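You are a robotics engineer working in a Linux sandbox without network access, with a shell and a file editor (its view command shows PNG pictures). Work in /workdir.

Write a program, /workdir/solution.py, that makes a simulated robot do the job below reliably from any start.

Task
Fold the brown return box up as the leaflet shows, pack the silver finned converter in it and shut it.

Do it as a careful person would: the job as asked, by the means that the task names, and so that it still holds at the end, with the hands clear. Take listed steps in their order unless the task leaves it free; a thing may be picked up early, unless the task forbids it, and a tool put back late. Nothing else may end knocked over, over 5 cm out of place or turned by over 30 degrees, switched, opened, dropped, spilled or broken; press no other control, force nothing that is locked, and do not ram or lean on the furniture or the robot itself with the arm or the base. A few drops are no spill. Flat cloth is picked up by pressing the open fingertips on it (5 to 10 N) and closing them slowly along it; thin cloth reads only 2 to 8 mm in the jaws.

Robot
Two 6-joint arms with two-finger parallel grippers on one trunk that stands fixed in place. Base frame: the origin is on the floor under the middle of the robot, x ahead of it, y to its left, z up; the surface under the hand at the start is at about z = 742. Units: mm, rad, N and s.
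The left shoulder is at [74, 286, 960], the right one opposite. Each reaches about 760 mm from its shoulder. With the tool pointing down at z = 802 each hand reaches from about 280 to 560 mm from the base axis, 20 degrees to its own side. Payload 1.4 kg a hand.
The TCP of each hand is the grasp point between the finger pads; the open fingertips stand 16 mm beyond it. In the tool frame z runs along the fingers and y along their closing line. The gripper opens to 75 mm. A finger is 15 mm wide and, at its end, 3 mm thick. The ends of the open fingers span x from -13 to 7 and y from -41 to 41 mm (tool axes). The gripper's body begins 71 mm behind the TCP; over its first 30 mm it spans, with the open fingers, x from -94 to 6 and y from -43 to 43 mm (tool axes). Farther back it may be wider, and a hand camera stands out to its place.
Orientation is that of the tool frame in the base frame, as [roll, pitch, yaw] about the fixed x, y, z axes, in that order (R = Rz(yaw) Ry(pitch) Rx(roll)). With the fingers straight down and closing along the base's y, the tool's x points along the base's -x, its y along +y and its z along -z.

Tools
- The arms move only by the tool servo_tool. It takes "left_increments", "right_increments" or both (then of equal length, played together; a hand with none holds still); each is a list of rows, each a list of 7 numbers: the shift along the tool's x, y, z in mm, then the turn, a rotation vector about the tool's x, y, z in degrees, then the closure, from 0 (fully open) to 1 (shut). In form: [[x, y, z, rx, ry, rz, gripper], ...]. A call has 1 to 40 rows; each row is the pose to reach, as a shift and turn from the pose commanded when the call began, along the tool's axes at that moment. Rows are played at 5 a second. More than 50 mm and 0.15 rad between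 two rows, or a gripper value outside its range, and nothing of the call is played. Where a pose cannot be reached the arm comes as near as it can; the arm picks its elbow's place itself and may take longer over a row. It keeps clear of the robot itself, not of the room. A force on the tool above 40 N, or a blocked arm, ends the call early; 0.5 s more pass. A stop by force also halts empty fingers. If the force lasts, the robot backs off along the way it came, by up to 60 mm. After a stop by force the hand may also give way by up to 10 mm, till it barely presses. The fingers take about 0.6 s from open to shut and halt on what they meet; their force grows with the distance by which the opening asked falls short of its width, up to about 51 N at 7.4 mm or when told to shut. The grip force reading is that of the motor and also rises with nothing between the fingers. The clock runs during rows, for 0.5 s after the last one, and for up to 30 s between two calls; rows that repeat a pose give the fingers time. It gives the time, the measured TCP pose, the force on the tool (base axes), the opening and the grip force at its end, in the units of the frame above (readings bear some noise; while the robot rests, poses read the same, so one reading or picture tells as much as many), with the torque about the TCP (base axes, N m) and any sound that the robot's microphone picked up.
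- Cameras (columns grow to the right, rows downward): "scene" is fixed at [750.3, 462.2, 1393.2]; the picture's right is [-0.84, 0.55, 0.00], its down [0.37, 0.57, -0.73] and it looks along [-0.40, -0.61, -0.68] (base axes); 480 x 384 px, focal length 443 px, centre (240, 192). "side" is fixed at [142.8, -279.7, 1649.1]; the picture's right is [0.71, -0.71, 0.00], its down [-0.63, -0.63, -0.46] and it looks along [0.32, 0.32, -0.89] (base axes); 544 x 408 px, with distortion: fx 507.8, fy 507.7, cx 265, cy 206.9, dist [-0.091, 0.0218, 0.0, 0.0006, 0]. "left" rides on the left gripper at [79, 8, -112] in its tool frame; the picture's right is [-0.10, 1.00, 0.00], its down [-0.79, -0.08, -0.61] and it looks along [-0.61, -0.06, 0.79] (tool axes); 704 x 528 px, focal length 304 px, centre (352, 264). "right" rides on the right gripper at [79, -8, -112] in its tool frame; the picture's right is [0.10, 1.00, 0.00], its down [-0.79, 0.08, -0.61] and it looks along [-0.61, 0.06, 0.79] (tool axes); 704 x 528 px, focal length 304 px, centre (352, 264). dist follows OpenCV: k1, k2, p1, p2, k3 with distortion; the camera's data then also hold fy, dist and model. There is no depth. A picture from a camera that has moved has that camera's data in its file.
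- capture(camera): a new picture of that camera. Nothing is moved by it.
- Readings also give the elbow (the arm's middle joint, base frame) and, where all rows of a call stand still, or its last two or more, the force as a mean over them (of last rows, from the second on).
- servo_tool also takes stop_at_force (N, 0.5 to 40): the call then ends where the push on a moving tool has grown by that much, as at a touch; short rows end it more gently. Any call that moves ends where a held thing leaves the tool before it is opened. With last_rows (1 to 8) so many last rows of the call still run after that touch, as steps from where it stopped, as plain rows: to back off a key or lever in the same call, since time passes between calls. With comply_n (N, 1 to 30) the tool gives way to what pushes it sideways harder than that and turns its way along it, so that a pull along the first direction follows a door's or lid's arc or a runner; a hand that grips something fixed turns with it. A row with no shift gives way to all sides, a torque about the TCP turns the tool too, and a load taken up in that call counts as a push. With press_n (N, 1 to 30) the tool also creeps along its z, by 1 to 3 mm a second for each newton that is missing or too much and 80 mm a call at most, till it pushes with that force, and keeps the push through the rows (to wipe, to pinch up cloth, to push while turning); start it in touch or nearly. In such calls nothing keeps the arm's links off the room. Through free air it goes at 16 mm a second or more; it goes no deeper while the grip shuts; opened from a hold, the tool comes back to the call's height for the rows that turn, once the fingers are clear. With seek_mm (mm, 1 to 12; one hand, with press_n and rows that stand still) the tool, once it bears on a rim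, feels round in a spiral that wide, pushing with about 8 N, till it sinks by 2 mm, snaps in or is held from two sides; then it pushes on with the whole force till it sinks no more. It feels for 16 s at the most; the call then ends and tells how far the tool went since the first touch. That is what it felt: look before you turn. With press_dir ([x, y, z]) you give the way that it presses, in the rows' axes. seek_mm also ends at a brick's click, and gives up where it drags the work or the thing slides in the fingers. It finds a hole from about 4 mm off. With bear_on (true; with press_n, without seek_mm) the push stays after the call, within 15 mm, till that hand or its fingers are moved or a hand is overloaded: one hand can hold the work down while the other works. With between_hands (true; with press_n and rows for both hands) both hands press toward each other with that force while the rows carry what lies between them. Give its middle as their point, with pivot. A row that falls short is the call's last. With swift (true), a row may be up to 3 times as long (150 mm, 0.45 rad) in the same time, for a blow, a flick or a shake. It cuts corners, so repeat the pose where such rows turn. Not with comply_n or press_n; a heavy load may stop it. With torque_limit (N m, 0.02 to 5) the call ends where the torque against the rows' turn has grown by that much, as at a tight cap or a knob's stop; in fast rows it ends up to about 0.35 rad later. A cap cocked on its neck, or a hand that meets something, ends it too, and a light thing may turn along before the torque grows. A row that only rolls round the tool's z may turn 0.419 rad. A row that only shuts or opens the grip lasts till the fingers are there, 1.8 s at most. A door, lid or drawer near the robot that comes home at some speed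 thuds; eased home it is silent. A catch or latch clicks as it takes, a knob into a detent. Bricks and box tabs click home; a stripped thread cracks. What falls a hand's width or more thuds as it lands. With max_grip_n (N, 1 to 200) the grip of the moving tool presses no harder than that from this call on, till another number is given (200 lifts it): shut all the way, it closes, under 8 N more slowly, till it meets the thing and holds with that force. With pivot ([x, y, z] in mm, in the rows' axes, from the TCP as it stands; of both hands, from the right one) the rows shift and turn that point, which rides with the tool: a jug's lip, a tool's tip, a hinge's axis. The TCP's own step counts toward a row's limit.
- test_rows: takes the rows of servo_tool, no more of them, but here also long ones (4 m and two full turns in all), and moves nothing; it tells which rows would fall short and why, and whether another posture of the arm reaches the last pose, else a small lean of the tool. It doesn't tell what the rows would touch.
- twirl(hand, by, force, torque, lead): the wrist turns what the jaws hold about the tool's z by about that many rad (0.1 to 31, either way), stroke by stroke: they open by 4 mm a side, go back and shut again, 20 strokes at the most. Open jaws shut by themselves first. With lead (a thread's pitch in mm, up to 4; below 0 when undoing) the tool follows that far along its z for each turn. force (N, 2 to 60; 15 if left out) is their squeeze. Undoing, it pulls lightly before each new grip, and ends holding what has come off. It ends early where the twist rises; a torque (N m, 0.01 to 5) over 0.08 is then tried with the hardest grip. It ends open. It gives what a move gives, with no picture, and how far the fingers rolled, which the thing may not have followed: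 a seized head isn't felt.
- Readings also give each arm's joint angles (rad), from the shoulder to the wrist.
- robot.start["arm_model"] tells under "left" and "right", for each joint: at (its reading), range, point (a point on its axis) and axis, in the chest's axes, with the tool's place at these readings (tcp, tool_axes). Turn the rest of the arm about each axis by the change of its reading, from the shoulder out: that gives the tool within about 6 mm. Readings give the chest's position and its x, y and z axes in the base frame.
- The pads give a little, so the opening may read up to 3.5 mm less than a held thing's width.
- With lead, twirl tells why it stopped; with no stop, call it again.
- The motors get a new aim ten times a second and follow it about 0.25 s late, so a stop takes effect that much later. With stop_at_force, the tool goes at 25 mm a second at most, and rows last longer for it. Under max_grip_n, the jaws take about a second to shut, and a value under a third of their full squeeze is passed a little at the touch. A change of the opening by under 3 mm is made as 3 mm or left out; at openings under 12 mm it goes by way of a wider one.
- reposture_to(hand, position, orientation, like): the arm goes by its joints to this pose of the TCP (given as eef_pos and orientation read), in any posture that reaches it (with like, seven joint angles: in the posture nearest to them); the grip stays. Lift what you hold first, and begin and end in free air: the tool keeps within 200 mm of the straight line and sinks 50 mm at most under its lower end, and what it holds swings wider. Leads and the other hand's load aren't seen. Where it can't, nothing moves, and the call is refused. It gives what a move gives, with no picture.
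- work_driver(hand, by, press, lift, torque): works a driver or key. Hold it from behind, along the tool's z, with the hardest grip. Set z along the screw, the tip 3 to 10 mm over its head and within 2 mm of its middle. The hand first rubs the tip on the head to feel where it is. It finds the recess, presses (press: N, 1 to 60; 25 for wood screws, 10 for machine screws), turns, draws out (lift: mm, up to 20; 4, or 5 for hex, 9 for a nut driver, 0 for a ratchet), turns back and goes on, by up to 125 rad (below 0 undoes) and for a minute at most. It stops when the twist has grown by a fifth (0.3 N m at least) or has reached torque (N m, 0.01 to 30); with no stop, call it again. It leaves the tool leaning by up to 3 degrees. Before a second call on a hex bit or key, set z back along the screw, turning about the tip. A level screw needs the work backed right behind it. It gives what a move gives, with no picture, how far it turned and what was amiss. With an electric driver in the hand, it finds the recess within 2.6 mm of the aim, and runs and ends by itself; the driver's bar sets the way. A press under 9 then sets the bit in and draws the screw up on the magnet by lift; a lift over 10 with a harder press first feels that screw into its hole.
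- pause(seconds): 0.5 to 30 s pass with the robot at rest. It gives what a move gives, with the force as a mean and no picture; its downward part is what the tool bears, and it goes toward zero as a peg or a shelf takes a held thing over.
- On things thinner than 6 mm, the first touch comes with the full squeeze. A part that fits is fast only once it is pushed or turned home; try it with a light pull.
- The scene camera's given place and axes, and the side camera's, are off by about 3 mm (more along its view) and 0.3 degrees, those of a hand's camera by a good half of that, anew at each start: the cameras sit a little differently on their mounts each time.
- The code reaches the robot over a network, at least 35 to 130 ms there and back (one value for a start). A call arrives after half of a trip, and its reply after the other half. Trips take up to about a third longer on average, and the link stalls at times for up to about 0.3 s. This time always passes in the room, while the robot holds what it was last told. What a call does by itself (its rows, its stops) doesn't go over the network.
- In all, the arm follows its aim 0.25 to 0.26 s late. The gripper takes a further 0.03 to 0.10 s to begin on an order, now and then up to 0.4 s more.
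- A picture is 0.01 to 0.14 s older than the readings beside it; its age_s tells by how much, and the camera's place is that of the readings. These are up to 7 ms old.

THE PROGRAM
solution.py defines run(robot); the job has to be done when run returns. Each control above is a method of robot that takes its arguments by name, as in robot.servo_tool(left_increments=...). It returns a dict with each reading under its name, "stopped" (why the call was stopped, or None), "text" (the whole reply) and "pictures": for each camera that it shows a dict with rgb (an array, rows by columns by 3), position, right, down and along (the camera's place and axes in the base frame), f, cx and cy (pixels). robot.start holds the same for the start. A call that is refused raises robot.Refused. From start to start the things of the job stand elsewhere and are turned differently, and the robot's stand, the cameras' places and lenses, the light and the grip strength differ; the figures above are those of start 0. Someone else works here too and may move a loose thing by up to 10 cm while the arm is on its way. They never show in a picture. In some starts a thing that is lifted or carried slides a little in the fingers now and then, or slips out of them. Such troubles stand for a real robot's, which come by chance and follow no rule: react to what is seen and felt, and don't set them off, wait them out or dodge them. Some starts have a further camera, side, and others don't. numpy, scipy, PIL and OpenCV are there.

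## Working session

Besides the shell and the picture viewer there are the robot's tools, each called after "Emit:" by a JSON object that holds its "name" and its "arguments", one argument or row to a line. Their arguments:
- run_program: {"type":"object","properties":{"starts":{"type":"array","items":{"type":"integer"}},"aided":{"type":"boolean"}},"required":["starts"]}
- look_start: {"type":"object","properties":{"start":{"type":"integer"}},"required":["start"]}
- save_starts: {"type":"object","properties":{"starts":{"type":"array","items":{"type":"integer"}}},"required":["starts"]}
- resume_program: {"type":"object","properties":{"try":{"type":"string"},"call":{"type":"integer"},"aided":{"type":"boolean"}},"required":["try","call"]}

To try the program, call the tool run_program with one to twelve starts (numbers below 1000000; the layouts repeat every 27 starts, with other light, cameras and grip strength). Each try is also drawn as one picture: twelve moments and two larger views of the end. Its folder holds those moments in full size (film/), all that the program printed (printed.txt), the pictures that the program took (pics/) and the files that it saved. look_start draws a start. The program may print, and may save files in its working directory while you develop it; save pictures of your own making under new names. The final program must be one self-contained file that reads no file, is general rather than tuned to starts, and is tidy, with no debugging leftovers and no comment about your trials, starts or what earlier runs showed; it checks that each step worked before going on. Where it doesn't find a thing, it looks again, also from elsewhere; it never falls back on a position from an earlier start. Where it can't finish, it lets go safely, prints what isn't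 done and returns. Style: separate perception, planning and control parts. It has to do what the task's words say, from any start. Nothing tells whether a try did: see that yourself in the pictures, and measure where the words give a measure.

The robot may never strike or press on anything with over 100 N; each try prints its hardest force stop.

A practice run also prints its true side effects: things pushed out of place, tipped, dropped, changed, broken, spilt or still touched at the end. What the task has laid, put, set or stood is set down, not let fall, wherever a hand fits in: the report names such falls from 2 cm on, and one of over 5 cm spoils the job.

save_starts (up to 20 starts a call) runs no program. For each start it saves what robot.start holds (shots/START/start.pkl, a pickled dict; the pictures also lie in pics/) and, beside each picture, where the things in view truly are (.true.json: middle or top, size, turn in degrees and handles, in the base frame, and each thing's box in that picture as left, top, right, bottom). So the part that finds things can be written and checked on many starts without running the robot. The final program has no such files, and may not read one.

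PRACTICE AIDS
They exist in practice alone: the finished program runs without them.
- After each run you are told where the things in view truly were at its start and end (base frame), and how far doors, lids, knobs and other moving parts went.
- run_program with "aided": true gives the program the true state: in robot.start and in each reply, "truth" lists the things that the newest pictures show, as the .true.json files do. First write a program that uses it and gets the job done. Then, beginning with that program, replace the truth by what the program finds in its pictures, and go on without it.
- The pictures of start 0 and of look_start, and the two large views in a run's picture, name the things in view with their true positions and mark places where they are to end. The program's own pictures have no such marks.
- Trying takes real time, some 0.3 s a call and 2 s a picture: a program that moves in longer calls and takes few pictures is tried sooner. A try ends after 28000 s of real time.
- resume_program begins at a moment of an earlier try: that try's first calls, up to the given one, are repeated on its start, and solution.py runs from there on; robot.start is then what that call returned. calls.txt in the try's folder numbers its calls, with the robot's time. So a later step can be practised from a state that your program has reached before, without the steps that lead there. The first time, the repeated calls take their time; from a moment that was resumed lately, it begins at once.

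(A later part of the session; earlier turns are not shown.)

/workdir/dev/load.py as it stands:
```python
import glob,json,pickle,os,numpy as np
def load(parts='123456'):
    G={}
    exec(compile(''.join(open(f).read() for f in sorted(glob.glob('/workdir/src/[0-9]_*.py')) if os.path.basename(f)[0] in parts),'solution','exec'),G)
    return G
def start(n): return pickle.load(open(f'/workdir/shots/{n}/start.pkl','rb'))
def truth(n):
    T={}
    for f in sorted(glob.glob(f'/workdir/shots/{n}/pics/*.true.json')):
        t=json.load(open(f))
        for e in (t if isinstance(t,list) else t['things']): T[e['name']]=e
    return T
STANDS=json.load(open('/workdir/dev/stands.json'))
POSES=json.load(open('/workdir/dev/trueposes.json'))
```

```bash
cd /workdir; cat src/6_job.py
```

```text
# -------------------------------------------------------------------------------------- the job

PROPPED = ("left side", "right side", "left back ear", "right back ear")
LOCKED = {"front wall": 89, "wall top": 81, "inner wall": 98, "left side": 88, "right side": 88, "left front ear": 90, "right front ear": 90}
WINGS = ("right wing", "left wing")
LOOKOUTS = ((165, 165), (110, 200), (210, 190))


@dataclass(frozen=True)
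class Step:
    """A goal, the test that it is reached, the action that gets there, and the panels that may move meanwhile.

    `fixes` are the angles that the box's make settles once the goal is reached."""

    goal: str
    reached: object
    action: object
    panels: tuple = ()
    attempts: int = 4
    fixes: dict = field(default_factory=dict)


class Job:
    def __init__(self, robot):
        self.rig = Rig(robot)
        self.arms = self.rig.arms
        self.models = {hand: arm.model for hand, arm in self.arms.items()}
        self.box = Box(WORK_CENTRE)
        self.strip = self.sites = self.converter = None
        self.holds = {}
        self.watched = ()
        self.attempt = 0
        self.creased = set()
        self.packed = False

    def steps(self):
        def folded(name, least):
            return lambda: self.box.angles[name] * np.sign(least) >= abs(least)

        def creased(name):
            return lambda: name in self.creased and self.box.angles[name] > 80

        def box_at(site, distance=12, angle=6):
            return lambda: near(self.box.place, getattr(self.sites, site), distance, angle)

        yield Step("find the blank and calibrate the arms on it", lambda: self.sites is not None, self.calibrate)
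        yield Step("put the converter out of the way", self.converter_parked, self.park_converter, attempts=7)
        yield Step("lay the blank straight", box_at("sides"), lambda: self.drag(self.sites.sides), attempts=7)
        for hand in HANDS:
            name = f"{hand} side"
            yield Step(f"fold up the {name}", folded(name, 52), partial(self.fold_side, hand), (name,))
        for hand in HANDS[::-1]:
            side, front, back = (f"{hand} {part}" for part in ("side", "front ear", "back ear"))
            yield Step(f"fold in the {front}", folded(front, 72), partial(self.fold_ear, front, 160, 80), (side, front))
            yield Step(f"prop the {side} on its back ear", folded(back, -38), partial(self.fold_ear, back, -130, 88), (side, back))
        yield Step("turn the box crosswise", box_at("front"), self.turn_box, PROPPED, 6)
        yield Step("lift the front wall", folded("front wall", 17), self.lift_front, FRONT + PROPPED)
        yield Step("crease the front wall's top", lambda: sum(self.box.angles[name] for name in FRONT) > 65, self.bend_front, FRONT + PROPPED)
        yield Step("roll the inner wall in and lock its tabs", folded("front wall", 76), self.lock_front, FRONT + PROPPED, 5, LOCKED)
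        yield Step("draw the box within reach", box_at("back", 16, 8), lambda: self.move_box_by_clamp(self.sites.back))
        for hand in HANDS:
            name = f"{hand} back ear"
            yield Step(f"fold in the {name}", folded(name, 62), partial(self.fold_in_back_ear, name), (name,))
            yield Step(f"crease the {name}", creased(name), partial(self.crease_back_ear, name), (name,))
        yield Step("raise the back wall", folded("back wall", 26), self.raise_back_wall, ("back wall", "lid"))
        for name in WINGS:
            yield Step(f"fold the {name}", folded(name, 66), partial(self.fold_wing, name), ("back wall", name))
        for name in WINGS:
            yield Step(f"crease the {name}", creased(name), partial(self.crease_wing, name), ("back wall", name))
        yield Step("fold the flap", folded("flap", 56), self.fold_flap, ("back wall", "lid", "flap"))
        yield Step("pack the converter", lambda: self.packed, self.pack, ("back wall",), attempts=6)
        yield Step("shut the lid", lambda: self.box.angles["back wall"] > 78 < self.box.angles["lid"], self.shut, ("back wall", "lid"))

    def achieve(self, step):
        """Work at a step until a look at the box shows that it is done."""
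        self.watched = step.panels
        for self.attempt in range(step.attempts):
            if step.reached():
                break
            try:
                step.action()
                self.look()
            except Trouble as trouble:
                print(f"Trying to {step.goal}: {trouble}.")
                self.start_afresh()
        if not step.reached():
            return False
        self.expect(step.fixes)
        return True

    def start_afresh(self):
        self.let_go()
        try:
            if self.sites is not None:
                self.look()
        except Trouble as trouble:
            print(f"Looking again: {trouble}.")

    def let_go(self):
        """Both hands let go of what they hold and draw clear of the box."""
        for hand in sorted(HANDS, key=lambda hand: hand in self.holds):
            for _ in range(3):
                try:
                    self.release(hand)
                    break
                except Trouble as trouble:
                    print(f"Drawing back the {hand} hand: {trouble}.")

    # Looking

    def free_hands(self):
        """The hands that hold nothing; the one that reaches farther across comes first."""
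        return sorted(set(HANDS) - set(self.holds), key=lambda hand: SIDE_OF[hand] * (self.arms[hand].aim.point[1] - self.box.place[1]))

    def views_from(self, place, out, height, opening=0):
        """Views by the free hands alone: an arm under load bends, which puts its camera off."""
        hands = self.free_hands()
        for hand in hands:
            self.rig.hop(hand, perch(hand, place, out, height, opening))
        return [self.rig.view(hand) for hand in hands]

    def look(self):
        """Find the box anew, from other places too if need be."""
        for lookout in LOOKOUTS:
            views = self.views_from(self.box.place, *lookout)
            box = find_box(views, self.box, self.watched)
            if box is not None:
                self.box = box
                return views
        raise Trouble("the box is not to be seen")

    def check_box_in_place(self):
        before = self.box.place
        self.look()
        if not near(before, self.box.place, 12, 7):
            raise Trouble("the box has moved")

    def find_blank(self):
        for offset in (0, -70, 70):
            views = self.views_from(WORK_CENTRE + (0, offset, 0), 130, 200, WIDE_OPEN)
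            for view in views:
                box = search_box([view], Box(WORK_CENTRE), 200, 180)
                if blank_in_camera(view, box) is not None:
                    return box
        raise Trouble("the blank is not to be seen")

    def calibrate(self):
        """Both cameras view the flat blank from many postures, which tells where the hands truly are."""
        self.box = self.find_blank()
        views = self.views_from(self.box.place, *LOOKOUTS[0], WIDE_OPEN)
        for hand in HANDS:
            self.rig.hop(OTHER[hand], aside(OTHER[hand], self.box.place))
            for aim in calibration_aims(self.models[hand], hand, self.box):
                self.rig.hop(hand, aim)
                views.append(self.rig.view(hand))
            self.rig.hop(hand, perch(hand, self.box.place))
        views += self.views_from(self.box.place, *LOOKOUTS[0], WIDE_OPEN)
        poses = [blank_in_camera(view, search_box([view], self.box, 60, 18)) for view in views]
        sightings = [(view, *found) for view, found in zip(views, poses) if found is not None]
        if min(sum(view.hand == hand for view, _, _ in sightings) for hand in HANDS) < 12:
            raise Trouble("the blank shows in too few pictures")
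        errors, place, misses = calibrate(self.models, sightings, self.box.place)
        if np.percentile(misses, 90) > 12:
            raise Trouble("the blank has moved")
        for hand, arm in self.arms.items():
            tips = tips_in_camera(arm.model, [view for view in views if view.hand == hand])
            arm.recalibrate(errors[hand], tips)
        for view in views:
            view.camera = self.models[view.hand].camera(view.joints)
        self.box = Box(place)
        self.strip = find_strip(views, self.box)
        self.sites = choose_sites(self.strip)

    def locate_converter(self):
        """Look for the converter where it was seen last, then all over the strip."""
        self.let_go()
        spots = [(self.strip.front + x, self.strip.right + y) for x, y in ((130, 110), (250, 130), (60, 190), (250, 280), (130, 300))]
        for x, y in ([] if self.converter is None else [self.converter[:2] + (0, 60)]) + spots:
            self.converter = find_converter(self.views_from((x, y), 110, 190), self.strip, np.array([x + 40, y - 30]), 250)
            if self.converter is not None:
                return
        raise Trouble("the converter is not to be seen")

    # Holding and working

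    def release(self, hand):
        """The hand lets go, draws back along its fingers and rises."""
        arm = self.arms[hand]
        aim = arm.aim.eased()
        if aim.point[2] < TABLE + 100:
            loose = aim.opened(max(aim.opening, 24) if arm.opening > 1.2 else 0)
            away = loose.raised(6).drawn_back(45)
            self.rig.run(hand, Stroke([arm.aim.eased(0.5), aim], 10, 0), Stroke([loose], rest=2, grip=FULL_GRIP),
                         Stroke([loose.raised(6), away, away.raised(max(TABLE + 105 - away.point[2], 0))], 15, 0))
        self.holds.pop(hand, None)

    def hold(self, hand, plan):
        """Hold the box down at the planned spot, unless the hand does so already."""
        if self.holds.get(hand) is plan:
            return
        self.let_go()
        self.holds[hand] = plan
        self.rig.hop(OTHER[hand], perch(OTHER[hand], self.box.place))
        self.rig.hop(hand, plan(self.box, hand).raised(67))
        self.check_box_in_place()
        self.rig.run(hand, *press_strokes(plan(self.box, hand)))
        self.check_box_in_place()

    def clamp(self):
        """The right hand takes the box by its doubled front wall, unless it has it already."""
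        if self.holds.get("right") is on_front_wall:
            return
        self.let_go()
        self.look()
        self.holds["right"] = on_front_wall
        self.perform("right", [Stroke([on_front_wall(self.box, z, 36) for z in (85, 52)]), Stroke([on_front_wall(self.box, 14, 36)], 10),
                               Stroke([on_front_wall(self.box, 14, 0)], rest=6, grip=30)])
        if not 5 < self.arms["right"].opening < 14:
            raise Trouble("the fingers missed the front wall")
        self.check_box_in_place()

    def perform(self, hand, strokes):
        self.rig.hop(hand, strokes[0].aims[0])
        self.rig.run(hand, *strokes)

    def pinch(self, hand, pinch):
        self.perform(hand, pinch.take)
        if not 0.8 < self.arms[hand].opening < 5:
            raise Trouble("the fingers missed the card")
        self.rig.run(hand, *pinch.turn, *pinch.let_go)

    def squeeze(self, name, strokes):
        """The left hand squeezes a crease flat, which two layers of card between its fingers confirm."""
        self.perform("left", strokes[:-1])
        if 4 < self.arms["left"].opening < 9.5:
            self.creased.add(name)
            self.expect({name: 94})
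        self.rig.run("left", strokes[-1])

    def expect(self, angles):
        self.box = self.box.folded(angles)

    def move_box_by_clamp(self, site):
        self.clamp()
        if not near(self.box.place, site, 12, 6):
            grasp = inv(self.box.frame) @ self.arms["right"].aim.pose
            start, end = (Aim(frame @ grasp, 0) for frame in (self.box.frame, on_table(site)))
            self.rig.run("right", Stroke([start.raised(4), end.raised(4), end.pushing((0, 0, -10))], 10, 2, 0.06))
            self.box = self.box.at(site)
            self.look()

    def carry_converter(self, plan):
        """Take the converter where it is seen from right above it, and set it down as planned."""
        for _ in range(3):
            carry = plan(self.converter)
            if carry is None:
                raise Trouble("the converter is out of reach")
            hand, arm, before = carry.hand, self.arms[carry.hand], self.converter
            self.rig.hop(OTHER[hand], aside(OTHER[hand], self.box.place))
            self.rig.hop(hand, carry.take.opened(WIDE_OPEN).raised(67))
            self.converter = find_converter([self.rig.view(hand)], self.strip, before, 130)
            if self.converter is None:
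                raise Trouble("the converter is gone")
            if norm(self.converter[:2] - before[:2]) < 25 and abs(wrap(self.converter[2] - before[2], 180)) < 15:
                break
        carry = plan(self.converter)
        if carry is None or carry.hand != hand:
            raise Trouble("the converter has moved")
        self.perform(hand, [Stroke([carry.take.opened(WIDE_OPEN).raised(height) for height in (67, 35)], within=3, tries=2)])
        self.rig.run(hand, Stroke([carry.take.opened(WIDE_OPEN).moved(arm.bias * (1, 1, 0))], 12), Stroke([carry.take], rest=5, grip=FULL_GRIP))
        if not 44 < arm.opening < 55:
            self.open_and_rise(hand, WIDE_OPEN)
            raise Trouble("the fingers missed the converter")
        try:
            self.rig.play(hand, arm.path(Stroke(carry.way, 12)))
            self.rig.run(hand, Stroke(carry.way[-1:], within=2))
            self.rig.play(hand, arm.path(Stroke([carry.put.moved(arm.bias * (1, 1, 0))], 6, 2)))
            self.converter = np.r_[carry.put.point[:2], wrap(place_of(carry.put.pose)[2], 180)]
        except Trouble:
            if arm.opening > 40:
                self.rig.play(hand, arm.path(Stroke([arm.aim.moved((0, 0, carry.put.point[2] - arm.aim.point[2]))], 6)))
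            raise
        finally:
            self.open_and_rise(hand, 57)

    def open_and_rise(self, hand, opening):
        loose = self.arms[hand].aim.eased().opened(opening)
        self.rig.run(hand, Stroke([loose], rest=3), Stroke([loose.raised(70)], 10, 0))

    # The steps' actions

    def converter_parked(self):
        return self.converter is not None and near(self.converter, self.sites.parking, 28, 14)

    def park_converter(self):
        if covers(self.box, self.sites.parking, 45):
            return self.drag(self.box.place + (0, 70, 0))
        self.locate_converter()
        if not self.converter_parked():
            self.carry_converter(partial(plan_parking, self.models, self.strip, self.sites.parking))
            self.locate_converter()

    def drag(self, goal):
        route = drag_route(self.strip, self.box, goal)
        hand, strokes = drag_strokes(self.models, route)
        self.rig.hop(OTHER[hand], aside(OTHER[hand], self.box.place))
        self.perform(hand, strokes)
        self.box = self.box.at(route[-1])

    def fold_side(self, hand):
        self.hold(OTHER[hand], hold_on_base)
        self.perform(hand, side_strokes(self.box, hand, 18 + self.attempt))
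        self.expect({f"{hand} side": 69})

    def fold_ear(self, name, goal, wall_angle):
        hand = name.split()[0]
        self.hold(OTHER[hand], hold_on_lid)
        pinch = ear_pinch(self.models[hand], self.box, name, goal, wall_angle)
        self.pinch(hand, pinch)
        self.expect({name: spring_back(pinch.angle)})
        if goal < 0:
            self.expect({f"{hand} side": 80})

    def turn_box(self):
        self.let_go()
        self.look()
        hand, pinch, end = carry_by_side(self.models, self.box, self.sites.front)
        self.rig.hop(OTHER[hand], aside(OTHER[hand], self.box.place))
        self.pinch(hand, pinch)
        self.box = end

    def lift_front(self):
        self.hold("left", hold_between_ears)
        self.perform("right", front_lift_strokes(self.box, 12 + 2 * self.attempt))
        self.expect({"front wall": 36, "wall top": 2})

    def bend_front(self):
        self.hold("left", hold_between_ears)
        self.perform("right", front_bend_strokes(self.box))
        self.expect({"front wall": 53, "wall top": 33, "inner wall": 8})

    def lock_front(self):
        """The right hand holds the inner wall over the slots while the left presses the tabs home."""
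        right = self.arms["right"]
        self.hold("left", hold_between_ears)
        self.rig.clicks = 0
        self.perform("right", front_roll_strokes(self.box))
        if right.tips()[2, 3] > TABLE + 27:
            self.expect({"front wall": 53, "wall top": 50, "inner wall": 15})
            raise Trouble("the inner wall does not pass the ears")
        self.expect({"front wall": 53, "wall top": 50, "inner wall": 55})
        self.rig.run("right", *front_squeeze_strokes(self.box))
        if not 6 < right.opening < 15:
            raise Trouble("the doubled wall is not between the fingers")
        self.holds.clear()
        self.rig.run("left", lift_stroke(self.arms["left"].aim))
        *press, leave = wall_top_strokes(self.box)
        for turn, grip in enumerate((12, 22, 8)):
            take, slide = tab_strokes(self.box, grip, turn > 0)
            if not self.rig.clicks:
                self.rig.run("right", *take)
            if turn == 0:
                self.perform("left", press)
            if self.rig.clicks < 2:
                self.rig.run("right", *slide)
        if self.rig.clicks:
            self.expect(LOCKED)
        self.rig.run("left", leave)
        self.rig.run("right", Stroke([on_front_wall(self.box, 10, 20, v=FRONT_LINE, lean=10)], 8, 2, grip=FULL_GRIP))
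        self.release("right")

    def fold_in_back_ear(self, name):
        self.hold("right", hold_on_front_wall)
        pinch = ear_pinch(self.models["left"], self.box, name, 150, 88, 9)
        self.pinch("left", pinch)
        self.expect({name: spring_back(pinch.angle)})

    def crease_back_ear(self, name):
        self.hold("right", hold_on_front_wall)
        self.squeeze(name, ear_squeeze_strokes(self.box, name))

    def raise_back_wall(self):
        self.clamp()
        level = self.arms["right"].aim.eased()
        reach, swing = lid_raise_strokes(self.box)
        self.rig.run("right", Stroke([pitched(self.box, level, 10)], 5, 1, 0.04))
        try:
            self.perform("left", reach)
        finally:
            self.rig.run("right", Stroke([level.pushing((0, 0, -8))], 5, 1, 0.04))
        self.rig.run("left", *swing)
        self.expect({"back wall": 43})

    def fold_wing(self, name):
        self.move_box_by_clamp(self.sites.left_wing if name == "left wing" else self.sites.right_wing)
        pinch = wing_pinch(self.models["left"], self.box, name)
        self.pinch("left", pinch)
        self.expect({name: spring_back(pinch.angle)})

    def crease_wing(self, name):
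        self.move_box_by_clamp(self.sites.packing)
        self.rig.run("right", Stroke([self.arms["right"].aim.pushing((0, 0, -20))], 5))
        self.squeeze(name, wing_squeeze_strokes(self.box, name))

    def fold_flap(self):
        self.hold("right", hold_on_front_wall)
        pinch = flap_pinch(self.models["left"], self.box)
        self.pinch("left", pinch)
        self.expect({"flap": spring_back(pinch.angle), "back wall": 22})

    def converter_in_box(self):
        place = find_converter(self.look(), self.strip, self.box.place, 40, TABLE + CARD)
        return place is not None and abs(wrap(place[2] - self.box.place[2] - 90, 180)) < 25

    def pack(self):
        self.let_go()
        if self.attempt == 0 or not self.converter_in_box():
            self.locate_converter()
            self.look()
            turning, inside = apply(self.box.frame, [(-115, 0, 0), (1.7, 0, 0)])
            self.carry_converter(lambda start: plan_carry(self.models, start, turning, (*inside[:2], self.box.place[2] + 90), CARD, 48))
        self.packed = self.converter_in_box()

    def shut(self):
        self.hold("right", hold_on_front_wall)
        self.perform("left", lid_over_strokes(self.box))
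        self.holds.clear()
        for hand, stroke in tuck_strokes(self.box):
            self.rig.run(hand, stroke)
        self.expect({"back wall": 88, "lid": 93, "flap": 90})


def run(robot):
    job = Job(robot)
    steps = list(job.steps())
    for index, step in enumerate(steps):
        if not job.achieve(step):
            job.let_go()
            print("Not done:", "; ".join(left.goal for left in steps[index:]) + ".")
            return
    print("The box is folded, packed and shut.")
```

```bash
cd /workdir; cat src/4_control.py; cat dev/fake2.py; cat dev/wrap.py
```

```text
# -------------------------------------------------------------------------------------- control

JOINT_STIFFNESS = np.array([80, 80, 80, 10, 10, 10.0])
LINK_FLEX = 0.06
MOST_LEAD, MOST_LEAD_TURN = 118, 0.44
FULL_GRIP = 200
NEAR_ENOUGH = 45
ASTRAY = 14


@dataclass(frozen=True)
class Aim:
    """The fingertips' true pose and opening, and the force that their point `contact` is to put on the work."""

    pose: np.ndarray
    opening: float
    force: np.ndarray = field(default_factory=lambda: np.zeros(3))
    contact: np.ndarray = field(default_factory=lambda: np.zeros(3))

    @property
    def point(self):
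        return apply(self.pose, self.contact)

    def moved(self, offset):
        return replace(self, pose=shift(offset) @ self.pose)

    def eased(self, share=0.0):
        return replace(self, force=share * self.force)

    def pushing(self, force):
        return replace(self, force=np.array(force, float))

    def opened(self, opening):
        return replace(self, opening=opening)

    def raised(self, height):
        return self.eased().moved((0, 0, height))

    def drawn_back(self, distance):
        return self.eased().moved(-distance * self.pose[:3, 2])


@dataclass(frozen=True)
class Stroke:
    """Aims to go through in rows of at most `step` mm and `turn` rad, and rows of rest after the last.

    With `within`, the hand is brought that near to each aim, in so many `tries`, before it goes on."""

    aims: list
    step: float = 30
    rest: int = 1
    turn: float = 0.12
    grip: float = None
    within: float = None
    tries: int = 3


def between(a, b, step, turn):
    gap = pose_gap(b.pose, a.pose)
    count = max(1, int(np.ceil(max(norm(gap[:3]) / step, norm(gap[3:]) / turn))))
    return [Aim(pose(twist(t * gap)[:3, :3] @ a.pose[:3, :3], a.pose[:3, 3] + t * gap[:3]),
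                a.opening + t * (b.opening - a.opening), a.force + t * (b.force - a.force), b.contact)
            for t in np.arange(1, count + 1) / count]


class Arm:
    """One arm: its readings, its aim, and the joint command that lies beyond the aim by what the force needs."""

    def __init__(self, start, hand):
        self.hand, self.model = hand, ArmModel(start, hand)
        self.read(start)
        self.aim = Aim(np.eye(4), self.opening)
        self.settle()

    def read(self, reply):
        self.reading, self.opening = read_pose(reply, self.hand), reply[self.hand + "_opening"]
        self.joints = self.model.chain.solve(self.reading, np.array(reply[self.hand + "_joint angles"])[MOVING_JOINTS])[0]

    def settle(self):
        """Take the measured pose as the commanded one, as the robot does when it stops a call."""
        self.command, self.commanded, self.planned = self.reading, self.joints, self.joints
        self.aim, self.bias = Aim(self.tips(), self.aim.opening), np.zeros(3)

    def recalibrate(self, errors, tips_in_camera):
        self.model.errors = errors
        if tips_in_camera is not None:
            self.model.tips_in_camera = tips_in_camera
        self.aim = replace(self.aim, pose=self.model.tips(self.planned))

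    def tips(self):
        return self.model.tips(self.joints - LINK_FLEX * (self.commanded - self.joints))

    def shortfall(self, aim):
        return aim.point - apply(self.tips(), aim.contact)

    def path(self, stroke):
        aims = [replace(self.aim, pose=self.model.tips(self.planned))]
        for aim in stroke.aims:
            aims += between(aims[-1], aim, stroke.step, stroke.turn)
        return aims[1:] + aims[-1:] * stroke.rest

    def swing(self, aim):
        """A path to the aim that is straight in the joints."""
        goal = self.model.posture(aim.pose, 0.03, NEAR_ENOUGH)
        if goal is None:
            raise Trouble(f"the {self.hand} hand cannot reach there")
        change = goal - self.planned
        return [Aim(self.model.tips(self.planned + t * change), self.aim.opening + t * (aim.opening - self.aim.opening))
                for t in np.linspace(0, 1, int(np.abs(change).max() / 0.1) + 3)[1:]] + [aim] * 2

    def rows(self, path):
        """For each row of the path: its aim, the joints that reach the aim, and the joints to command.

        The command may lead the hand only so far, or the robot would take the arm for blocked."""
        chain, planned, before, rows = self.model.chain, self.planned, self.commanded, []
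        for aim in path:
            planned = self.model.solve(aim.pose, planned, 0.02, NEAR_ENOUGH)
            if planned is None:
                raise Trouble(f"the {self.hand} hand cannot reach there")
            T, points, axes = chain.frames(planned)
            lead = (1 + LINK_FLEX) * np.cross(axes, aim.point - points) @ aim.force / 1000 / JOINT_STIFFNESS
            ahead = pose_gap(chain.tcp(planned + lead), T)
            lead /= max(1, norm(ahead[:3]) / MOST_LEAD, norm(ahead[3:]) / MOST_LEAD_TURN)
            commanded = np.clip(planned + lead, chain.low + 0.005, chain.high - 0.005)
            gap = pose_gap(chain.tcp(commanded), chain.tcp(before))
            parts = int(max(norm(gap[:3]) / 42, norm(gap[3:]) / 0.13)) + 1
            rows += [(aim, planned, before + (commanded - before) * (k + 1) / parts) for k in range(parts)]
            before = commanded
        return rows

    def increments(self, rows):
        gaps = [(inv(self.command) @ self.model.chain.tcp(commanded), aim.opening) for aim, _, commanded in rows]
        return [np.r_[T[:3, 3], rotation_vector(T[:3, :3]) / DEG, np.clip(1 - opening / WIDE_OPEN, 0, 1)].tolist() for T, opening in gaps]

    def reached(self, row):
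        self.aim, self.planned, self.commanded = row
        self.command = self.model.chain.tcp(self.commanded)


class Slipped(Trouble):
    """What the fingers held has left them."""

    def __init__(self, rest_of_path):
        super().__init__("what the fingers held slipped out")
        self.rest_of_path = rest_of_path


class Rig:
    """Both arms and their cameras."""

    def __init__(self, robot):
        self.robot = robot
        self.arms = {hand: Arm(robot.start, hand) for hand in HANDS}
        self.clicks = 0
        self.adrift = set()

    def read(self, reply):
        for arm in self.arms.values():
            arm.read(reply)
        self.clicks += sum(line.count("click") for line in reply["text"].splitlines() if line.startswith("heard"))

    def play(self, hand, path, grip=None):
        arm = self.arms[hand]
        rows = arm.rows(path)
        options = {} if grip is None else {"max_grip_n": grip}
        for first in range(0, len(rows), 40):
            batch = rows[first:first + 40]
            try:
                reply = self.robot.servo_tool(**{hand + "_increments": arm.increments(batch)}, **options)
            except self.robot.Refused as refusal:
                raise Trouble(f"the robot refused a move: {refusal}")
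            arm.reached(batch[-1])
            self.read(reply)
            if reply["stopped"]:
                for each in self.arms.values():
                    each.settle()
                self.adrift.update(HANDS)
                row = re.search(r"row (\d+).*held thing", reply["stopped"])
                if row:
                    raise Slipped([aim for aim, _, _ in rows[first + int(row[1]) - 1:]])
                raise Trouble(reply["stopped"])
            if "out of reach" in reply["text"]:
                self.adrift.add(hand)
                if norm(arm.shortfall(arm.aim)) > 30:
                    raise Trouble(f"the {hand} hand was kept from its path")

    def play_through(self, hand, path, grip=None):
        """Play the path to its end. Card that gives way in the fingers halts both arms, so both take up their aims again."""
        other = self.arms[OTHER[hand]]
        for _ in range(5):
            held = other.aim
            try:
                return self.play(hand, path, grip)
            except Slipped as slip:
                path = slip.rest_of_path
                if held.force.any():
                    self.play(other.hand, other.path(Stroke([held.eased(0.5), held])))
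        raise Trouble("the card keeps slipping in the fingers")

    def run(self, hand, *strokes):
        arm = self.arms[hand]
        for stroke in strokes:
            if stroke.within is None:
                arm.bias = np.zeros(3)
                self.play_through(hand, arm.path(stroke), stroke.grip)
            else:
                for aim in stroke.aims:
                    self.insist(arm, aim, stroke)

    def insist(self, arm, aim, stroke):
        """What the hand falls short by is added to its command, and kept for the next aim."""
        for _ in range(stroke.tries):
            self.play_through(arm.hand, arm.path(Stroke([aim.moved(arm.bias)], 4, 0, 0.07)))
            shortfall = arm.shortfall(aim)
            if norm(shortfall) < stroke.within:
                return
            arm.bias = arm.bias + 0.8 * shortfall
            arm.bias *= min(1, 35 / norm(arm.bias))

    def hop(self, hand, aim):
        """Go to the aim through free air."""
        arm = self.arms[hand]
        arm.bias = np.zeros(3)
        for _ in range(2):
            if hand in self.adrift or norm(arm.shortfall(arm.aim)) > ASTRAY:
                self.regain(hand)
            if norm(pose_gap(aim.pose, arm.aim.pose) * POSE_WEIGHTS) > 8 or aim.opening != arm.aim.opening:
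                self.play_through(hand, arm.swing(aim))

    def regain(self, hand):
        """Give a hand in free air a known command again, which a stop under load leaves in doubt."""
        arm = self.arms[hand]
        try:
            target = arm.reading
            reply = self.robot.reposture_to(hand=hand, position=target[:3, 3].tolist(),
                                            orientation=Rotation.from_matrix(target[:3, :3]).as_euler("xyz").tolist(),
                                            like=np.insert(arm.joints, 2, 0).tolist())
        except self.robot.Refused:
            return
        arm.settle()
        self.read(reply)
        self.adrift.discard(hand)

    def view(self, hand):
        picture = self.robot.capture(camera=hand)["pictures"][hand]
        model = self.arms[hand].model
        joints = model.chain.solve(camera_pose(picture) @ inv(model.mount), self.arms[hand].joints)[0]
        return View(picture, hand, joints, model.camera(joints))


"""Dry run of the job's motions with perfect arms and no pictures: reach and clearance."""
import sys; sys.path.insert(0,'/workdir/dev')
from load import *
G=load(); globals().update(G)
exec(open('/workdir/dev/clear.py').read().split('def arm_points')[0])
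def arm_points(m,q):
    _,P,_=m.chain.frames(q+m.errors[:6]); seg=lambda a,b:[a+(b-a)*t for t in np.linspace(0,1,8)]
    return np.array(seg(P[2],P[3])+seg(P[3],P[4])+seg(P[4],P[5]))
def scenery_gap(P,stand):
    L=P-[*stand,740]
    boxes=[((305,525,0),(420,660,78)),((150,-112,0),(270,-8,26)),((45,-115,0),(115,-45,27)),((140,-323,0),(270,-140,108))]
    return min(((450+.55*L[:,2]-L[:,0])*.87).min(),min(np.linalg.norm(np.maximum(np.maximum(np.array(lo)-L,L-hi),0),axis=1).min() for lo,hi in boxes))
def box_gap(P,box):
    best=1e9
    for name,F in box.panels.items():
        L=apply(inv(F),P); poly=OUTLINES[name]; lo,hi=np.r_[poly.min(0),0],np.r_[poly.max(0),3]
        best=min(best,np.linalg.norm(np.maximum(np.maximum(lo-L,L-hi),0),axis=1).min())
    return best
class Robot:
    class Refused(Exception): pass
    def __init__(s,n): s.start=start(n)
class FakeRig(Rig):
    hopping=False
    def hop(s,hand,aim):
        s.hopping=True; Rig.hop(s,hand,aim); s.hopping=False
    def play(s,hand,path,grip=None):
        arm=s.arms[hand]; rows=arm.rows(path); s.rows+=len(rows); o=s.arms[OTHER[hand]]; s.calls+=1
        Ho=apply(o.model.tips(o.planned),hand_points(o.aim.opening)); Ao=arm_points(o.model,o.planned); to,ta=cKDTree(Ho),cKDTree(Ao)
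        w=dict(cmd=1e9,hands=1e9,shelf=1e9,table=1e9,joint=1e9,scenery=1e9,box=1e9,conv=1e9)
        for aim,q,c in rows[::-1][::2]:
            L=hand_points(aim.opening); H=apply(arm.model.tips(q),L); A=arm_points(arm.model,q)
            w['table']=min(w['table'],H[L[:,2]<-30,2].min()-740); w['shelf']=min(w['shelf'],np.hypot(np.maximum(H[:,0]-165,0),np.maximum(H[:,2]-855,0)).min())
            w['scenery']=min(w['scenery'],scenery_gap(H,s.stand)); ch=arm.model.chain; w['joint']=min(w['joint'],np.degrees(np.minimum(c-ch.low,ch.high-c).min()))
            w['hands']=min(w['hands'],to.query(H)[0].min(),to.query(A)[0].min()-40,ta.query(H)[0].min()-40,ta.query(A)[0].min()-70)
            Hc=apply(arm.model.chain.tcp(c)@FINGERTIPS,L); w['cmd']=min(w['cmd'],np.hypot(np.maximum(Hc[:,0]-165,0),np.maximum(Hc[:,2]-855,0)).min())
            if s.hopping: w['box']=min(w['box'],box_gap(H,s.job.box))
            if 'converter' not in s.goal and s.job.converter is not None and not s.job.packed:
                Lc=np.abs(apply(inv(on_table(s.job.converter)),H)-(0,0,12)); w['conv']=min(w['conv'],norm(np.maximum(Lc-(58,25,12),0),axis=1).min())
        bad={k:round(v) for k,v in w.items() if v<dict(cmd=12,hands=12,shelf=12,table=6,joint=0,scenery=10,box=12,conv=10)[k]}
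        short=max(norm(pose_gap(a.pose,arm.model.tips(q))*POSE_WEIGHTS) for a,q,c in rows)
        if short>4: bad['short']=-round(short)
        lead=max(norm(pose_gap(arm.model.chain.tcp(c),arm.model.chain.tcp(q))[:3]) for a,q,c in rows); dq=max(np.abs(c-q).max() for a,q,c in rows)
        if lead>114 or dq>.38: bad['lead']=-round(lead); bad['dq']=-round(float(dq),2)
        for k,v in bad.items(): s.bad[k]=min(s.bad.get(k,(1e9,)),(v,hand[0]+('hop' if s.hopping else 'run'),np.round(apply(inv(s.job.box.frame),rows[-1][0].point)).astype(int).tolist()))
        arm.reached(rows[-1]); arm.joints=arm.commanded=arm.planned
        thick=49.6 if 'converter' in s.goal else 6 if 'crease' in s.goal and hand=='left' and 'front' not in s.goal else 8.7 if s.job.holds.get(hand) is on_front_wall or ('roll' in s.goal and hand=='right') else 0 if hand in s.job.holds else 2
        arm.opening=max(arm.aim.opening,thick); s.clicks=2*(hand=='left' and arm.aim.force[2]<-23 and arm.aim.point[2]>775) or s.clicks
        if 'converter' in s.goal and arm.aim.force[2]==-3: s.job.true_converter=np.r_[arm.aim.point[:2],wrap(place_of(arm.aim.pose)[2],180)]
    def regain(s,hand): pass
    def view(s,hand): return None
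class FakeJob(Job):
    def look(s): s.views_from(s.box.place,*LOOKOUTS[0])
    def calibrate(s):
        s.views_from(WORK_CENTRE,130,200,WIDE_OPEN); s.box=Box(s.true_box); s.views_from(s.box.place,*LOOKOUTS[0],WIDE_OPEN)
        for hand in HANDS:
            s.rig.hop(OTHER[hand],aside(OTHER[hand],s.box.place)); aims=calibration_aims(s.models[hand],hand,s.box)
            if len(aims)<20: print('   only',len(aims),'views')
            for aim in aims: s.rig.hop(hand,aim)
            s.rig.hop(hand,perch(hand,s.box.place))
        s.views_from(s.box.place,*LOOKOUTS[0],WIDE_OPEN); e,y=s.rig.stand; s.strip=Strip(e,e+450,y,y+435); s.sites=choose_sites(s.strip)
        for h,a in s.arms.items(): a.recalibrate(ERR[h],None)
G['find_converter']=lambda *a: job.true_converter
for n in map(int,sys.argv[1:]):
    rng=np.random.default_rng(n); ERR={h:np.r_[rng.normal(0,2*DEG,6)*float(os.environ.get('E',0)),np.zeros(20)] for h in HANDS}
    job=FakeJob(Robot(n)); rig=job.rig; rig.__class__=FakeRig; rig.job,rig.stand,rig.rows,rig.calls=job,STANDS[str(n%27)],0,0
    p=POSES[n%27]; job.true_box=np.array([p[0],p[1],np.degrees(p[2])]); c=truth(n)['silver finned converter']; job.true_converter=np.array([*c['centre'][:2],wrap(c['yaw'],180)])
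    print('start',n,rig.stand)
    for step in job.steps():
        rig.goal=step.goal; rig.bad={}; ok=job.achieve(step)
        if rig.bad: print('   !!',step.goal[:28],rig.bad)
        if not ok or job.attempt>2: print('  ',step.goal,ok,'attempts',job.attempt,{k:round(job.box.angles[k]) for k in step.panels})
        if not ok: break
# ---- development wrapper: logs estimates against the truth, saves states and views
import pickle, time, os
FROM = None
LAST = None
SHORT = {n: ''.join(w[0] for w in n.split()) for n in PANELS}; SHORT.update(flap='fl', lid='lid')
LOG = open('log.txt', 'w')
def log(*a, **k): _print(*a, file=LOG, flush=True)
import builtins; _print = builtins.print
def say(*a, **k): log(*a); _print(*[str(x)[:150] for x in a], flush=True)
print = say
class Logged:
    def __init__(s, robot):
        s.robot, s.start, s.Refused, s.calls, s.truth, s.fresh, s.log, s.t = robot, robot.start, robot.Refused, 0, {}, {}, [], 0
        s.said = {}; s.note(robot.start)
    def note(s, r):
        s.t = r.get('time_s', s.t)
        if 'truth' in r:
            s.fresh = {t['name'].replace('brown return box', '').replace('lid wing', 'wing').replace('lid flap', 'flap').strip() or 'box': t for t in r['truth']}
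            s.truth.update(s.fresh)
    def __getattr__(s, name):
        if name.startswith('__'): raise AttributeError(name)
        def call(**k):
            try: r = getattr(s.robot, name)(**k)
            except s.robot.Refused: s.calls += 1; raise
            s.calls += 1; s.note(r)
            if r.get('stopped'): log('   STOP call', s.calls, r['stopped'][:110])
            if name != 'capture':
                extra = [l for l in r['text'].splitlines() if l.strip() and not re.match(r'(time_s|(left|right)_[a-z_ ]*|chest [a-z]*|truth):', l) and l != r.get('stopped')]
                for l in extra:
                    key = re.sub(r'[-0-9.]+', '', l)[:60]; s.said[key] = s.said.get(key, 0) + 1
                    if s.said[key] < 6: log('   call', s.calls, l[:260])
                s.log.append(dict(call=s.calls, name=name, text=r['text'], truth=s.fresh, hand=next((h for h in HANDS if h + '_increments' in k), None)))
            return r
        return call
def true_place(t):
    pairs = [((0, 0), t['box']['centre'][:2])] if 'box' in t else []
    pairs += [(p, t[k]['pivot'][:2]) for k, p in (('left side', (0, 81.5)), ('right side', (0, -81.5)), ('front wall', (-49, 0)), ('back wall', (49, 0))) if k in t]
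    if len(pairs) < 2: return None
    a, b = (np.array([complex(*p[i]) for p in pairs]) for i in (0, 1))
    w = np.angle(((b - b.mean()) * (a - a.mean()).conj()).sum()); c = b.mean() - a.mean() * np.exp(1j * w)
    return np.array([c.real, c.imag, w / DEG])
def r1(v): return np.round(np.array(v, float), 1).tolist()
class DevRig(Rig):
    def view(s, hand):
        picture = s.robot.capture(camera=hand)["pictures"][hand]; model = s.arms[hand].model
        joints = model.chain.solve(camera_pose(picture) @ inv(model.mount), s.arms[hand].joints)[0]
        v = View(picture, hand, joints, model.camera(joints)); v.raw = dict(picture={k: (np.uint8(x) if k == 'rgb' else x) for k, x in picture.items()}, hand=hand, joints=joints, call=s.robot.calls, truth=dict(s.robot.fresh))
        s.seen.append(v); return v
    def play(s, hand, path, grip=None):
        try: Rig.play(s, hand, path, grip)
        finally:
            a = s.arms[hand]; R = s.robot; B = inv(s.job.box.frame)
            if R.log: R.log[-1]['dev'] = 'aim %s is %s open %.1f' % (*('(%d %d %d)' % tuple(np.round(apply(B, p))) for p in (a.aim.point, apply(a.tips(), a.aim.contact))), a.opening)
class DevJob(Job):
    def __init__(s, robot):
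        Job.__init__(s, robot); s.rig.__class__ = DevRig; s.rig.seen = []; s.rig.job = s; s.looks = []
    def keep(s, kind, views, **more):
        s.looks.append(dict(kind=kind, views=[dict(v.raw, camera=v.camera) for v in views], truth=dict(s.rig.robot.truth), watched=s.watched, holds=list(s.holds), **more))
    def look(s):
        before = s.box; R = s.rig.robot; n = len(s.rig.seen)
        try: views = Job.look(s)
        except Trouble: s.keep('lost', s.rig.seen[n:], before=(before.place, before.angles)); raise
        t = {**views[0].raw['truth'], **R.fresh}; p = true_place(t)
        line = '  look %d (call %d) %s misfit %.2f' % (len(s.looks), R.calls, r1(s.box.place), misfit(views, s.box))
        if p is not None: line += ' err %s' % r1(s.box.place - p)
        log(line, ' '.join('%s %.0f/%s' % (SHORT[k], s.box.angles[k], '%.0f' % t[k]['now'] if k in t else '?') for k in PANELS if k in s.watched or (k in t and abs(t[k].get('now', 0) - s.box.angles[k]) > 9)), '(%d views)' % (len(s.rig.seen) - n) * (len(s.rig.seen) - n > len(views)))
        s.keep('look', views, before=(before.place, before.angles), after=(s.box.place, s.box.angles)); s.rig.seen.clear()
        return views
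    def calibrate(s):
        try: Job.calibrate(s)
        finally: s.keep('calibrate', s.rig.seen, after=(s.box.place, s.box.angles)); s.rig.seen.clear()
        log('  strip', r1(list(vars(s.strip).values())), {h: r1(m.errors[:6] / DEG) + r1((m.mount @ m.tips_in_camera)[:3, 3]) for h, m in s.models.items()})
_find, _calibrate = find_converter, calibrate
def calibrate(models, sightings, place):
    out = _calibrate(models, sightings, place); log('  sightings', len(sightings), 'misses', r1(np.percentile(out[2], (50, 90, 100)))); return out
def find_converter(views, strip, centre, distance, floor=TABLE):
    score, place = max(converter_match(view, strip, centre, distance, floor) for view in views); t = JOB.rig.robot.truth.get('silver finned converter')
    log('  converter %d' % len(JOB.looks), r1(place), 'score %.2f' % score, 'true', t and (t['centre'], t['yaw'], t.get('tilt')))
    JOB.keep('converter', views, args=(centre, distance, floor), strip=vars(strip)); JOB.rig.seen.clear(); return np.array(place) if score > CONVERTER_SCORE else None
def state(job):
    arms = {h: dict({k: v for k, v in vars(a).items() if k not in ('model', 'aim')}, aim=vars(a.aim), errors=a.model.errors, tips=a.model.tips_in_camera) for h, a in job.arms.items()}
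    return dict(start={k: v for k, v in job.rig.robot.start.items() if k != 'pictures'}, calls=job.rig.robot.calls, truth=job.rig.robot.truth, arms=arms, box=(job.box.place, job.box.angles), strip=job.strip and vars(job.strip),
                holds={h: f.__name__ for h, f in job.holds.items()}, converter=job.converter, creased=set(job.creased), packed=job.packed)
def restore(job, S):
    for h, a in job.arms.items():
        d = dict(S['arms'][h]); a.model.errors, a.model.tips_in_camera = d.pop('errors'), d.pop('tips'); a.aim = Aim(**d.pop('aim')); vars(a).update(d)
    job.rig.robot.calls, job.rig.robot.truth = S['calls'], S['truth']; job.box = Box(*S['box']); job.strip = Strip(**S['strip']); job.sites = choose_sites(job.strip)
    job.holds = {h: globals()[f] for h, f in S['holds'].items()}; job.converter, job.creased, job.packed = S['converter'], S['creased'], S['packed']
def run(robot):
    global JOB
    R = Logged(robot); first = 0
    if FROM:
        first = int(FROM[1]) + 1; S = pickle.load(open('/workdir/runs/%s/state_%s.pkl' % FROM, 'rb')); R.start = S['start']
    JOB = job = DevJob(R)
    if FROM: restore(job, S)
    steps = list(job.steps())
    try:
        for k, step in enumerate(steps):
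            if k < first: continue
            ok = job.achieve(step); (log if ok and k != LAST and k < len(steps) - 1 else say)('== %d %s: %s, attempts %d, call %d, t %.0f' % (k, step.goal, 'ok' if ok else 'FAILED', job.attempt, R.calls, R.t), flush=True)
            if not ok: job.let_go(); return
            if k == LAST: pickle.dump(state(job), open('state_%d.pkl' % k, 'wb')); return
            pickle.dump(state(job), open('state_%d.pkl' % k, 'wb'))
    finally:
        for look in job.looks:
            for v in look['views']:
                if not isinstance(v['picture']['rgb'], bytes): v['picture']['rgb'] = cv2.imencode('.png', v['picture']['rgb'])[1].tobytes()
        pickle.dump(job.looks, open('looks.pkl', 'wb'))
        with open('trace.txt', 'w') as f:
            for e in R.log:
                t = e['truth']; p = true_place(t); force = [re.search(r'%s_force: (.*)' % h, e['text']) for h in (e['hand'], OTHER.get(e['hand']))]
                f.write('%d %s %s F%s | %s %s\n' % (e['call'], str(e['hand'])[0], e.get('dev', ''), ' o'.join(x[1].replace(',', '') for x in force if x), p is not None and r1(p) or '', ' '.join('%s%.0f' % (SHORT[k], t[k]['now']) for k in PANELS if k in t and abs(t[k].get('now', 0)) > 2)))
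```

```bash
cd /workdir; cat src/1_head.py; sed -n 1,130p src/2_models.py
```

```text
"""Fold the brown return box, pack the silver finned converter in it and shut it.

The parts of this file, in their order:
  geometry    poses and rotations
  models      the arms' kinematics and the shape of the box
  perception  finding the box, the free strip and the converter in the hand cameras' pictures
  control     moving the soft arms to true poses, with forces fed forward
  planning    where the work is done, and the aims that the fingers go through
  the job     the steps, each checked before the next one begins

Lengths are in mm and forces in N. Angles are in degrees, except those of the joints.
"""
import re
from dataclasses import dataclass, field, replace
from functools import cached_property, partial
from itertools import combinations, product

import cv2
import numpy as np
from numpy.linalg import inv, norm
from scipy.ndimage import map_coordinates
from scipy.spatial import cKDTree
from scipy.spatial.transform import Rotation

TABLE = 740.0
HANDS = ("left", "right")
SIDE_OF = {"left": 1, "right": -1}
OTHER = {"left": "right", "right": "left"}
WIDE_OPEN = 75.0
DEG = np.pi / 180


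class Trouble(Exception):
    """Something went wrong that a new look and a new attempt may put right."""


# ------------------------------------------------------------------------------------- geometry

def pose(rotation, position=(0, 0, 0)):
    T = np.eye(4)
    T[:3, :3], T[:3, 3] = rotation, position
    return T


def shift(position):
    return pose(np.eye(3), position)


def rodrigues(axis, radians):
    x, y, z = axis
    K = np.array([[0, -z, y], [z, 0, -x], [-y, x, 0]])
    return np.eye(3) + np.sin(radians) * K + (1 - np.cos(radians)) * K @ K


def rx(angle):
    return rodrigues((1, 0, 0), angle * DEG)


def ry(angle):
    return rodrigues((0, 1, 0), angle * DEG)


def rz(angle):
    return rodrigues((0, 0, 1), angle * DEG)


def cos_sin(angle):
    return np.cos(angle * DEG), np.sin(angle * DEG)


def wrap(angle, period=360):
    return (angle + period / 2) % period - period / 2


def rotation_vector(R):
    w = np.array([R[2, 1] - R[1, 2], R[0, 2] - R[2, 0], R[1, 0] - R[0, 1]]) / 2
    sin, cos = norm(w), (np.trace(R) - 1) / 2
    if cos < -0.9:
        return Rotation.from_matrix(R).as_rotvec()
    return w if sin < 1e-9 else w / sin * np.arctan2(sin, cos)


def nearest_rotation(M):
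    U, _, V = np.linalg.svd(M)
    return U @ V


def twist(x):
    """The pose of a shift x[:3] and a rotation vector x[3:]."""
    return pose(Rotation.from_rotvec(x[3:]).as_matrix(), x[:3])


def apply(T, points):
    return np.asarray(points, float) @ T[:3, :3].T + T[:3, 3]


def pose_gap(A, B):
    """The shift and the rotation vector that take B to A, in base axes."""
    return np.r_[A[:3, 3] - B[:3, 3], rotation_vector(A[:3, :3] @ B[:3, :3].T)]


def on_table(place):
    """The frame of something that lies on the table at a place (x, y, yaw)."""
    return pose(rz(place[2]), (place[0], place[1], TABLE))


def place_of(T):
    return np.array([T[0, 3], T[1, 3], np.arctan2(T[1, 0], T[0, 0]) / DEG])


def near(a, b, distance, angle):
    """Whether two places are within that distance and angle of each other."""
    return norm(np.subtract(a[:2], b[:2])) < distance and abs(wrap(a[2] - b[2])) < angle


def gauss_newton(residuals, x, sigma, noise, rounds=4):
    """Robust least squares with a prior of zero mean and spread sigma; gives x and its information matrix."""
    for _ in range(rounds):
        r = residuals(x)
        J = np.array([(residuals(x + 1e-3 * step) - r) / 1e-3 for step in np.diag(sigma)]).T
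        weight = 1 / (noise ** 2 + r ** 2)
        H = J.T @ (J * weight[:, None]) + np.eye(len(x))
        x = x - sigma * np.linalg.solve(H, J.T @ (weight * r) + x / sigma)
    return x, H / np.outer(sigma, sigma)


# --------------------------------------------------------------------------------------- models

DOWN = np.diag([-1.0, 1.0, -1.0])
FINGERTIPS = shift((0, 0, 16))
MOVING_JOINTS = [0, 1, 3, 4, 5, 6]
LEAST_ELBOW_BEND = 0.33
POSE_WEIGHTS = np.array([1, 1, 1, 200, 200, 200.0])


def read_pose(reply, hand):
    return pose(Rotation.from_euler("xyz", reply[hand + "_orientation"]).as_matrix(), reply[hand + "_eef_pos"])


def camera_pose(picture):
    axes = np.array([picture["right"], picture["down"], picture["along"]]).T
    return pose(nearest_rotation(axes), picture["position"])


def camera_mount(side):
    axes = [[-0.0978 * side, -0.7869, -0.6093], [0.9952, -0.0773 * side, -0.0596 * side], [0, -0.6123, 0.7906]]
    return pose(nearest_rotation(np.array(axes)), (79.05, 7.6 * side, -112.15))


class Chain:
    """An arm's kinematics as the robot itself reckons them."""

    def __init__(self, start, hand):
        model = start["arm_model"][hand]
        chest = pose(np.array(start["chest axes"]).T, start["chest position"])
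        self.rest = np.array(model["at"])[MOVING_JOINTS]
        self.low, self.high = np.array(model["range"])[MOVING_JOINTS].T
        self.low[2] = max(self.low[2], LEAST_ELBOW_BEND)
        self.points = apply(chest, model["point"])[MOVING_JOINTS]
        axes = np.array(model["axis"])[MOVING_JOINTS] @ chest[:3, :3].T
        self.axes = axes / norm(axes, axis=1)[:, None]
        self.tool = chest @ pose(nearest_rotation(np.array(model["tool_axes"]).T), model["tcp"])

    def frames(self, joints):
        """The TCP's pose, and a point on each joint's axis and its direction."""
        R, t, points, axes = np.eye(3), np.zeros(3), [], []
        for point, axis, turn in zip(self.points, self.axes, joints - self.rest):
            points.append(R @ point + t)
            axes.append(R @ axis)
            R = R @ rodrigues(axis, turn)
            t = points[-1] - R @ point
        return pose(R, t) @ self.tool, np.array(points), np.array(axes)

    def tcp(self, joints):
        return self.frames(joints)[0]

    def solve(self, target, joints, margin=-0.1, frames=None):
        """Joint angles near the given ones that reach the target, and how far they fall short of it."""
        low, high = self.low + margin, self.high - margin
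        joints = np.clip(joints, low, high)
        for _ in range(40):
            T, points, axes = (frames or self.frames)(joints)
            gap = pose_gap(target, T) * POSE_WEIGHTS
            if norm(gap) < 0.03:
                break
            J = np.vstack([np.cross(axes, T[:3, 3] - points).T, axes.T]) * POSE_WEIGHTS[:, None]
            step = np.linalg.solve(J.T @ J + 25 * np.eye(6), J.T @ gap)
            blocked = np.where(step > 0, joints >= high, joints <= low)
            if blocked.any():
                J[:, blocked] = 0
                step = np.linalg.solve(J.T @ J + 400 * np.eye(6), J.T @ gap)
                if norm(step) < 1e-4:
                    break
            joints = np.clip(joints + step / max(1, np.abs(step).max() / 0.4), low, high)
        return joints, norm(gap)


class ArmModel:
    """Where a hand's camera and fingertips truly are at given joint readings.

    The errors are, in this order: joint offsets, the pose of the arm's foot, the pose of the camera
    on its mount, joint gains and the lengths of the two long links."""

    SPREAD = np.r_[[3 * DEG] * 6, 8, 8, 4, [0.7 * DEG] * 3, 1.5, 1.5, 3, [0.3 * DEG] * 3, [0.4 * DEG] * 6, 1, 1]
    USUAL = np.array([0.7, 0.7, 1.4, 0.8, 1.5, 0.0])

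    def __init__(self, start, hand):
        self.chain = Chain(start, hand)
        self.mount = camera_mount(SIDE_OF[hand])
        self.errors = np.zeros(len(self.SPREAD))
        self.tips_in_camera = inv(self.mount) @ FINGERTIPS

    def camera_frames(self, joints, errors):
        T, points, axes = self.chain.frames(joints + errors[:6] + errors[18:24] * (joints - self.USUAL))
        links = np.diff(points[1:4], axis=0)
        T[:3, 3] += errors[24:] @ (links / norm(links, axis=1)[:, None])
        foot = shift((400, 0, TABLE)) @ twist(errors[6:12]) @ shift((-400, 0, -TABLE))
        return foot @ T @ self.mount @ twist(errors[12:18]), points, axes

    def camera(self, joints, errors=None):
        return self.camera_frames(joints, self.errors if errors is None else errors)[0]

    def frames(self, joints):
        T, points, axes = self.camera_frames(joints, self.errors)
        return T @ self.tips_in_camera, points, axes

    def tips(self, joints):
        return self.frames(joints)[0]

    def solve(self, target, joints, margin, tolerance=0.5):
        """The joint readings at which the fingertips are at the target, or None."""
        joints, short = self.chain.solve(target, joints, margin, self.frames)
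        return joints if short < tolerance else None

    def posture(self, target, margin, tolerance=0.5):
        """The same, with no regard to where the arm is now."""
        for roll in (0, -1.6, 1.6):
            joints = self.solve(target, np.array([0, 0.9, 1.0, 1.0, 1.57, roll]), margin, tolerance)
            if joints is not None:
                return joints
        return None


# The box's frame: the origin is under the middle of the base, u runs from the front wall to the
# back wall and v to the left. Outlines are those of the flat blank and run anticlockwise.
CARD = 3.0
EDGE_SPACING = 6
MAP_CORNER = np.array([-140, -130])


def flipped(outline):
    return [(u, -v) for u, v in outline[::-1]]


def mirrored(half):
    return half + flipped(half)
```

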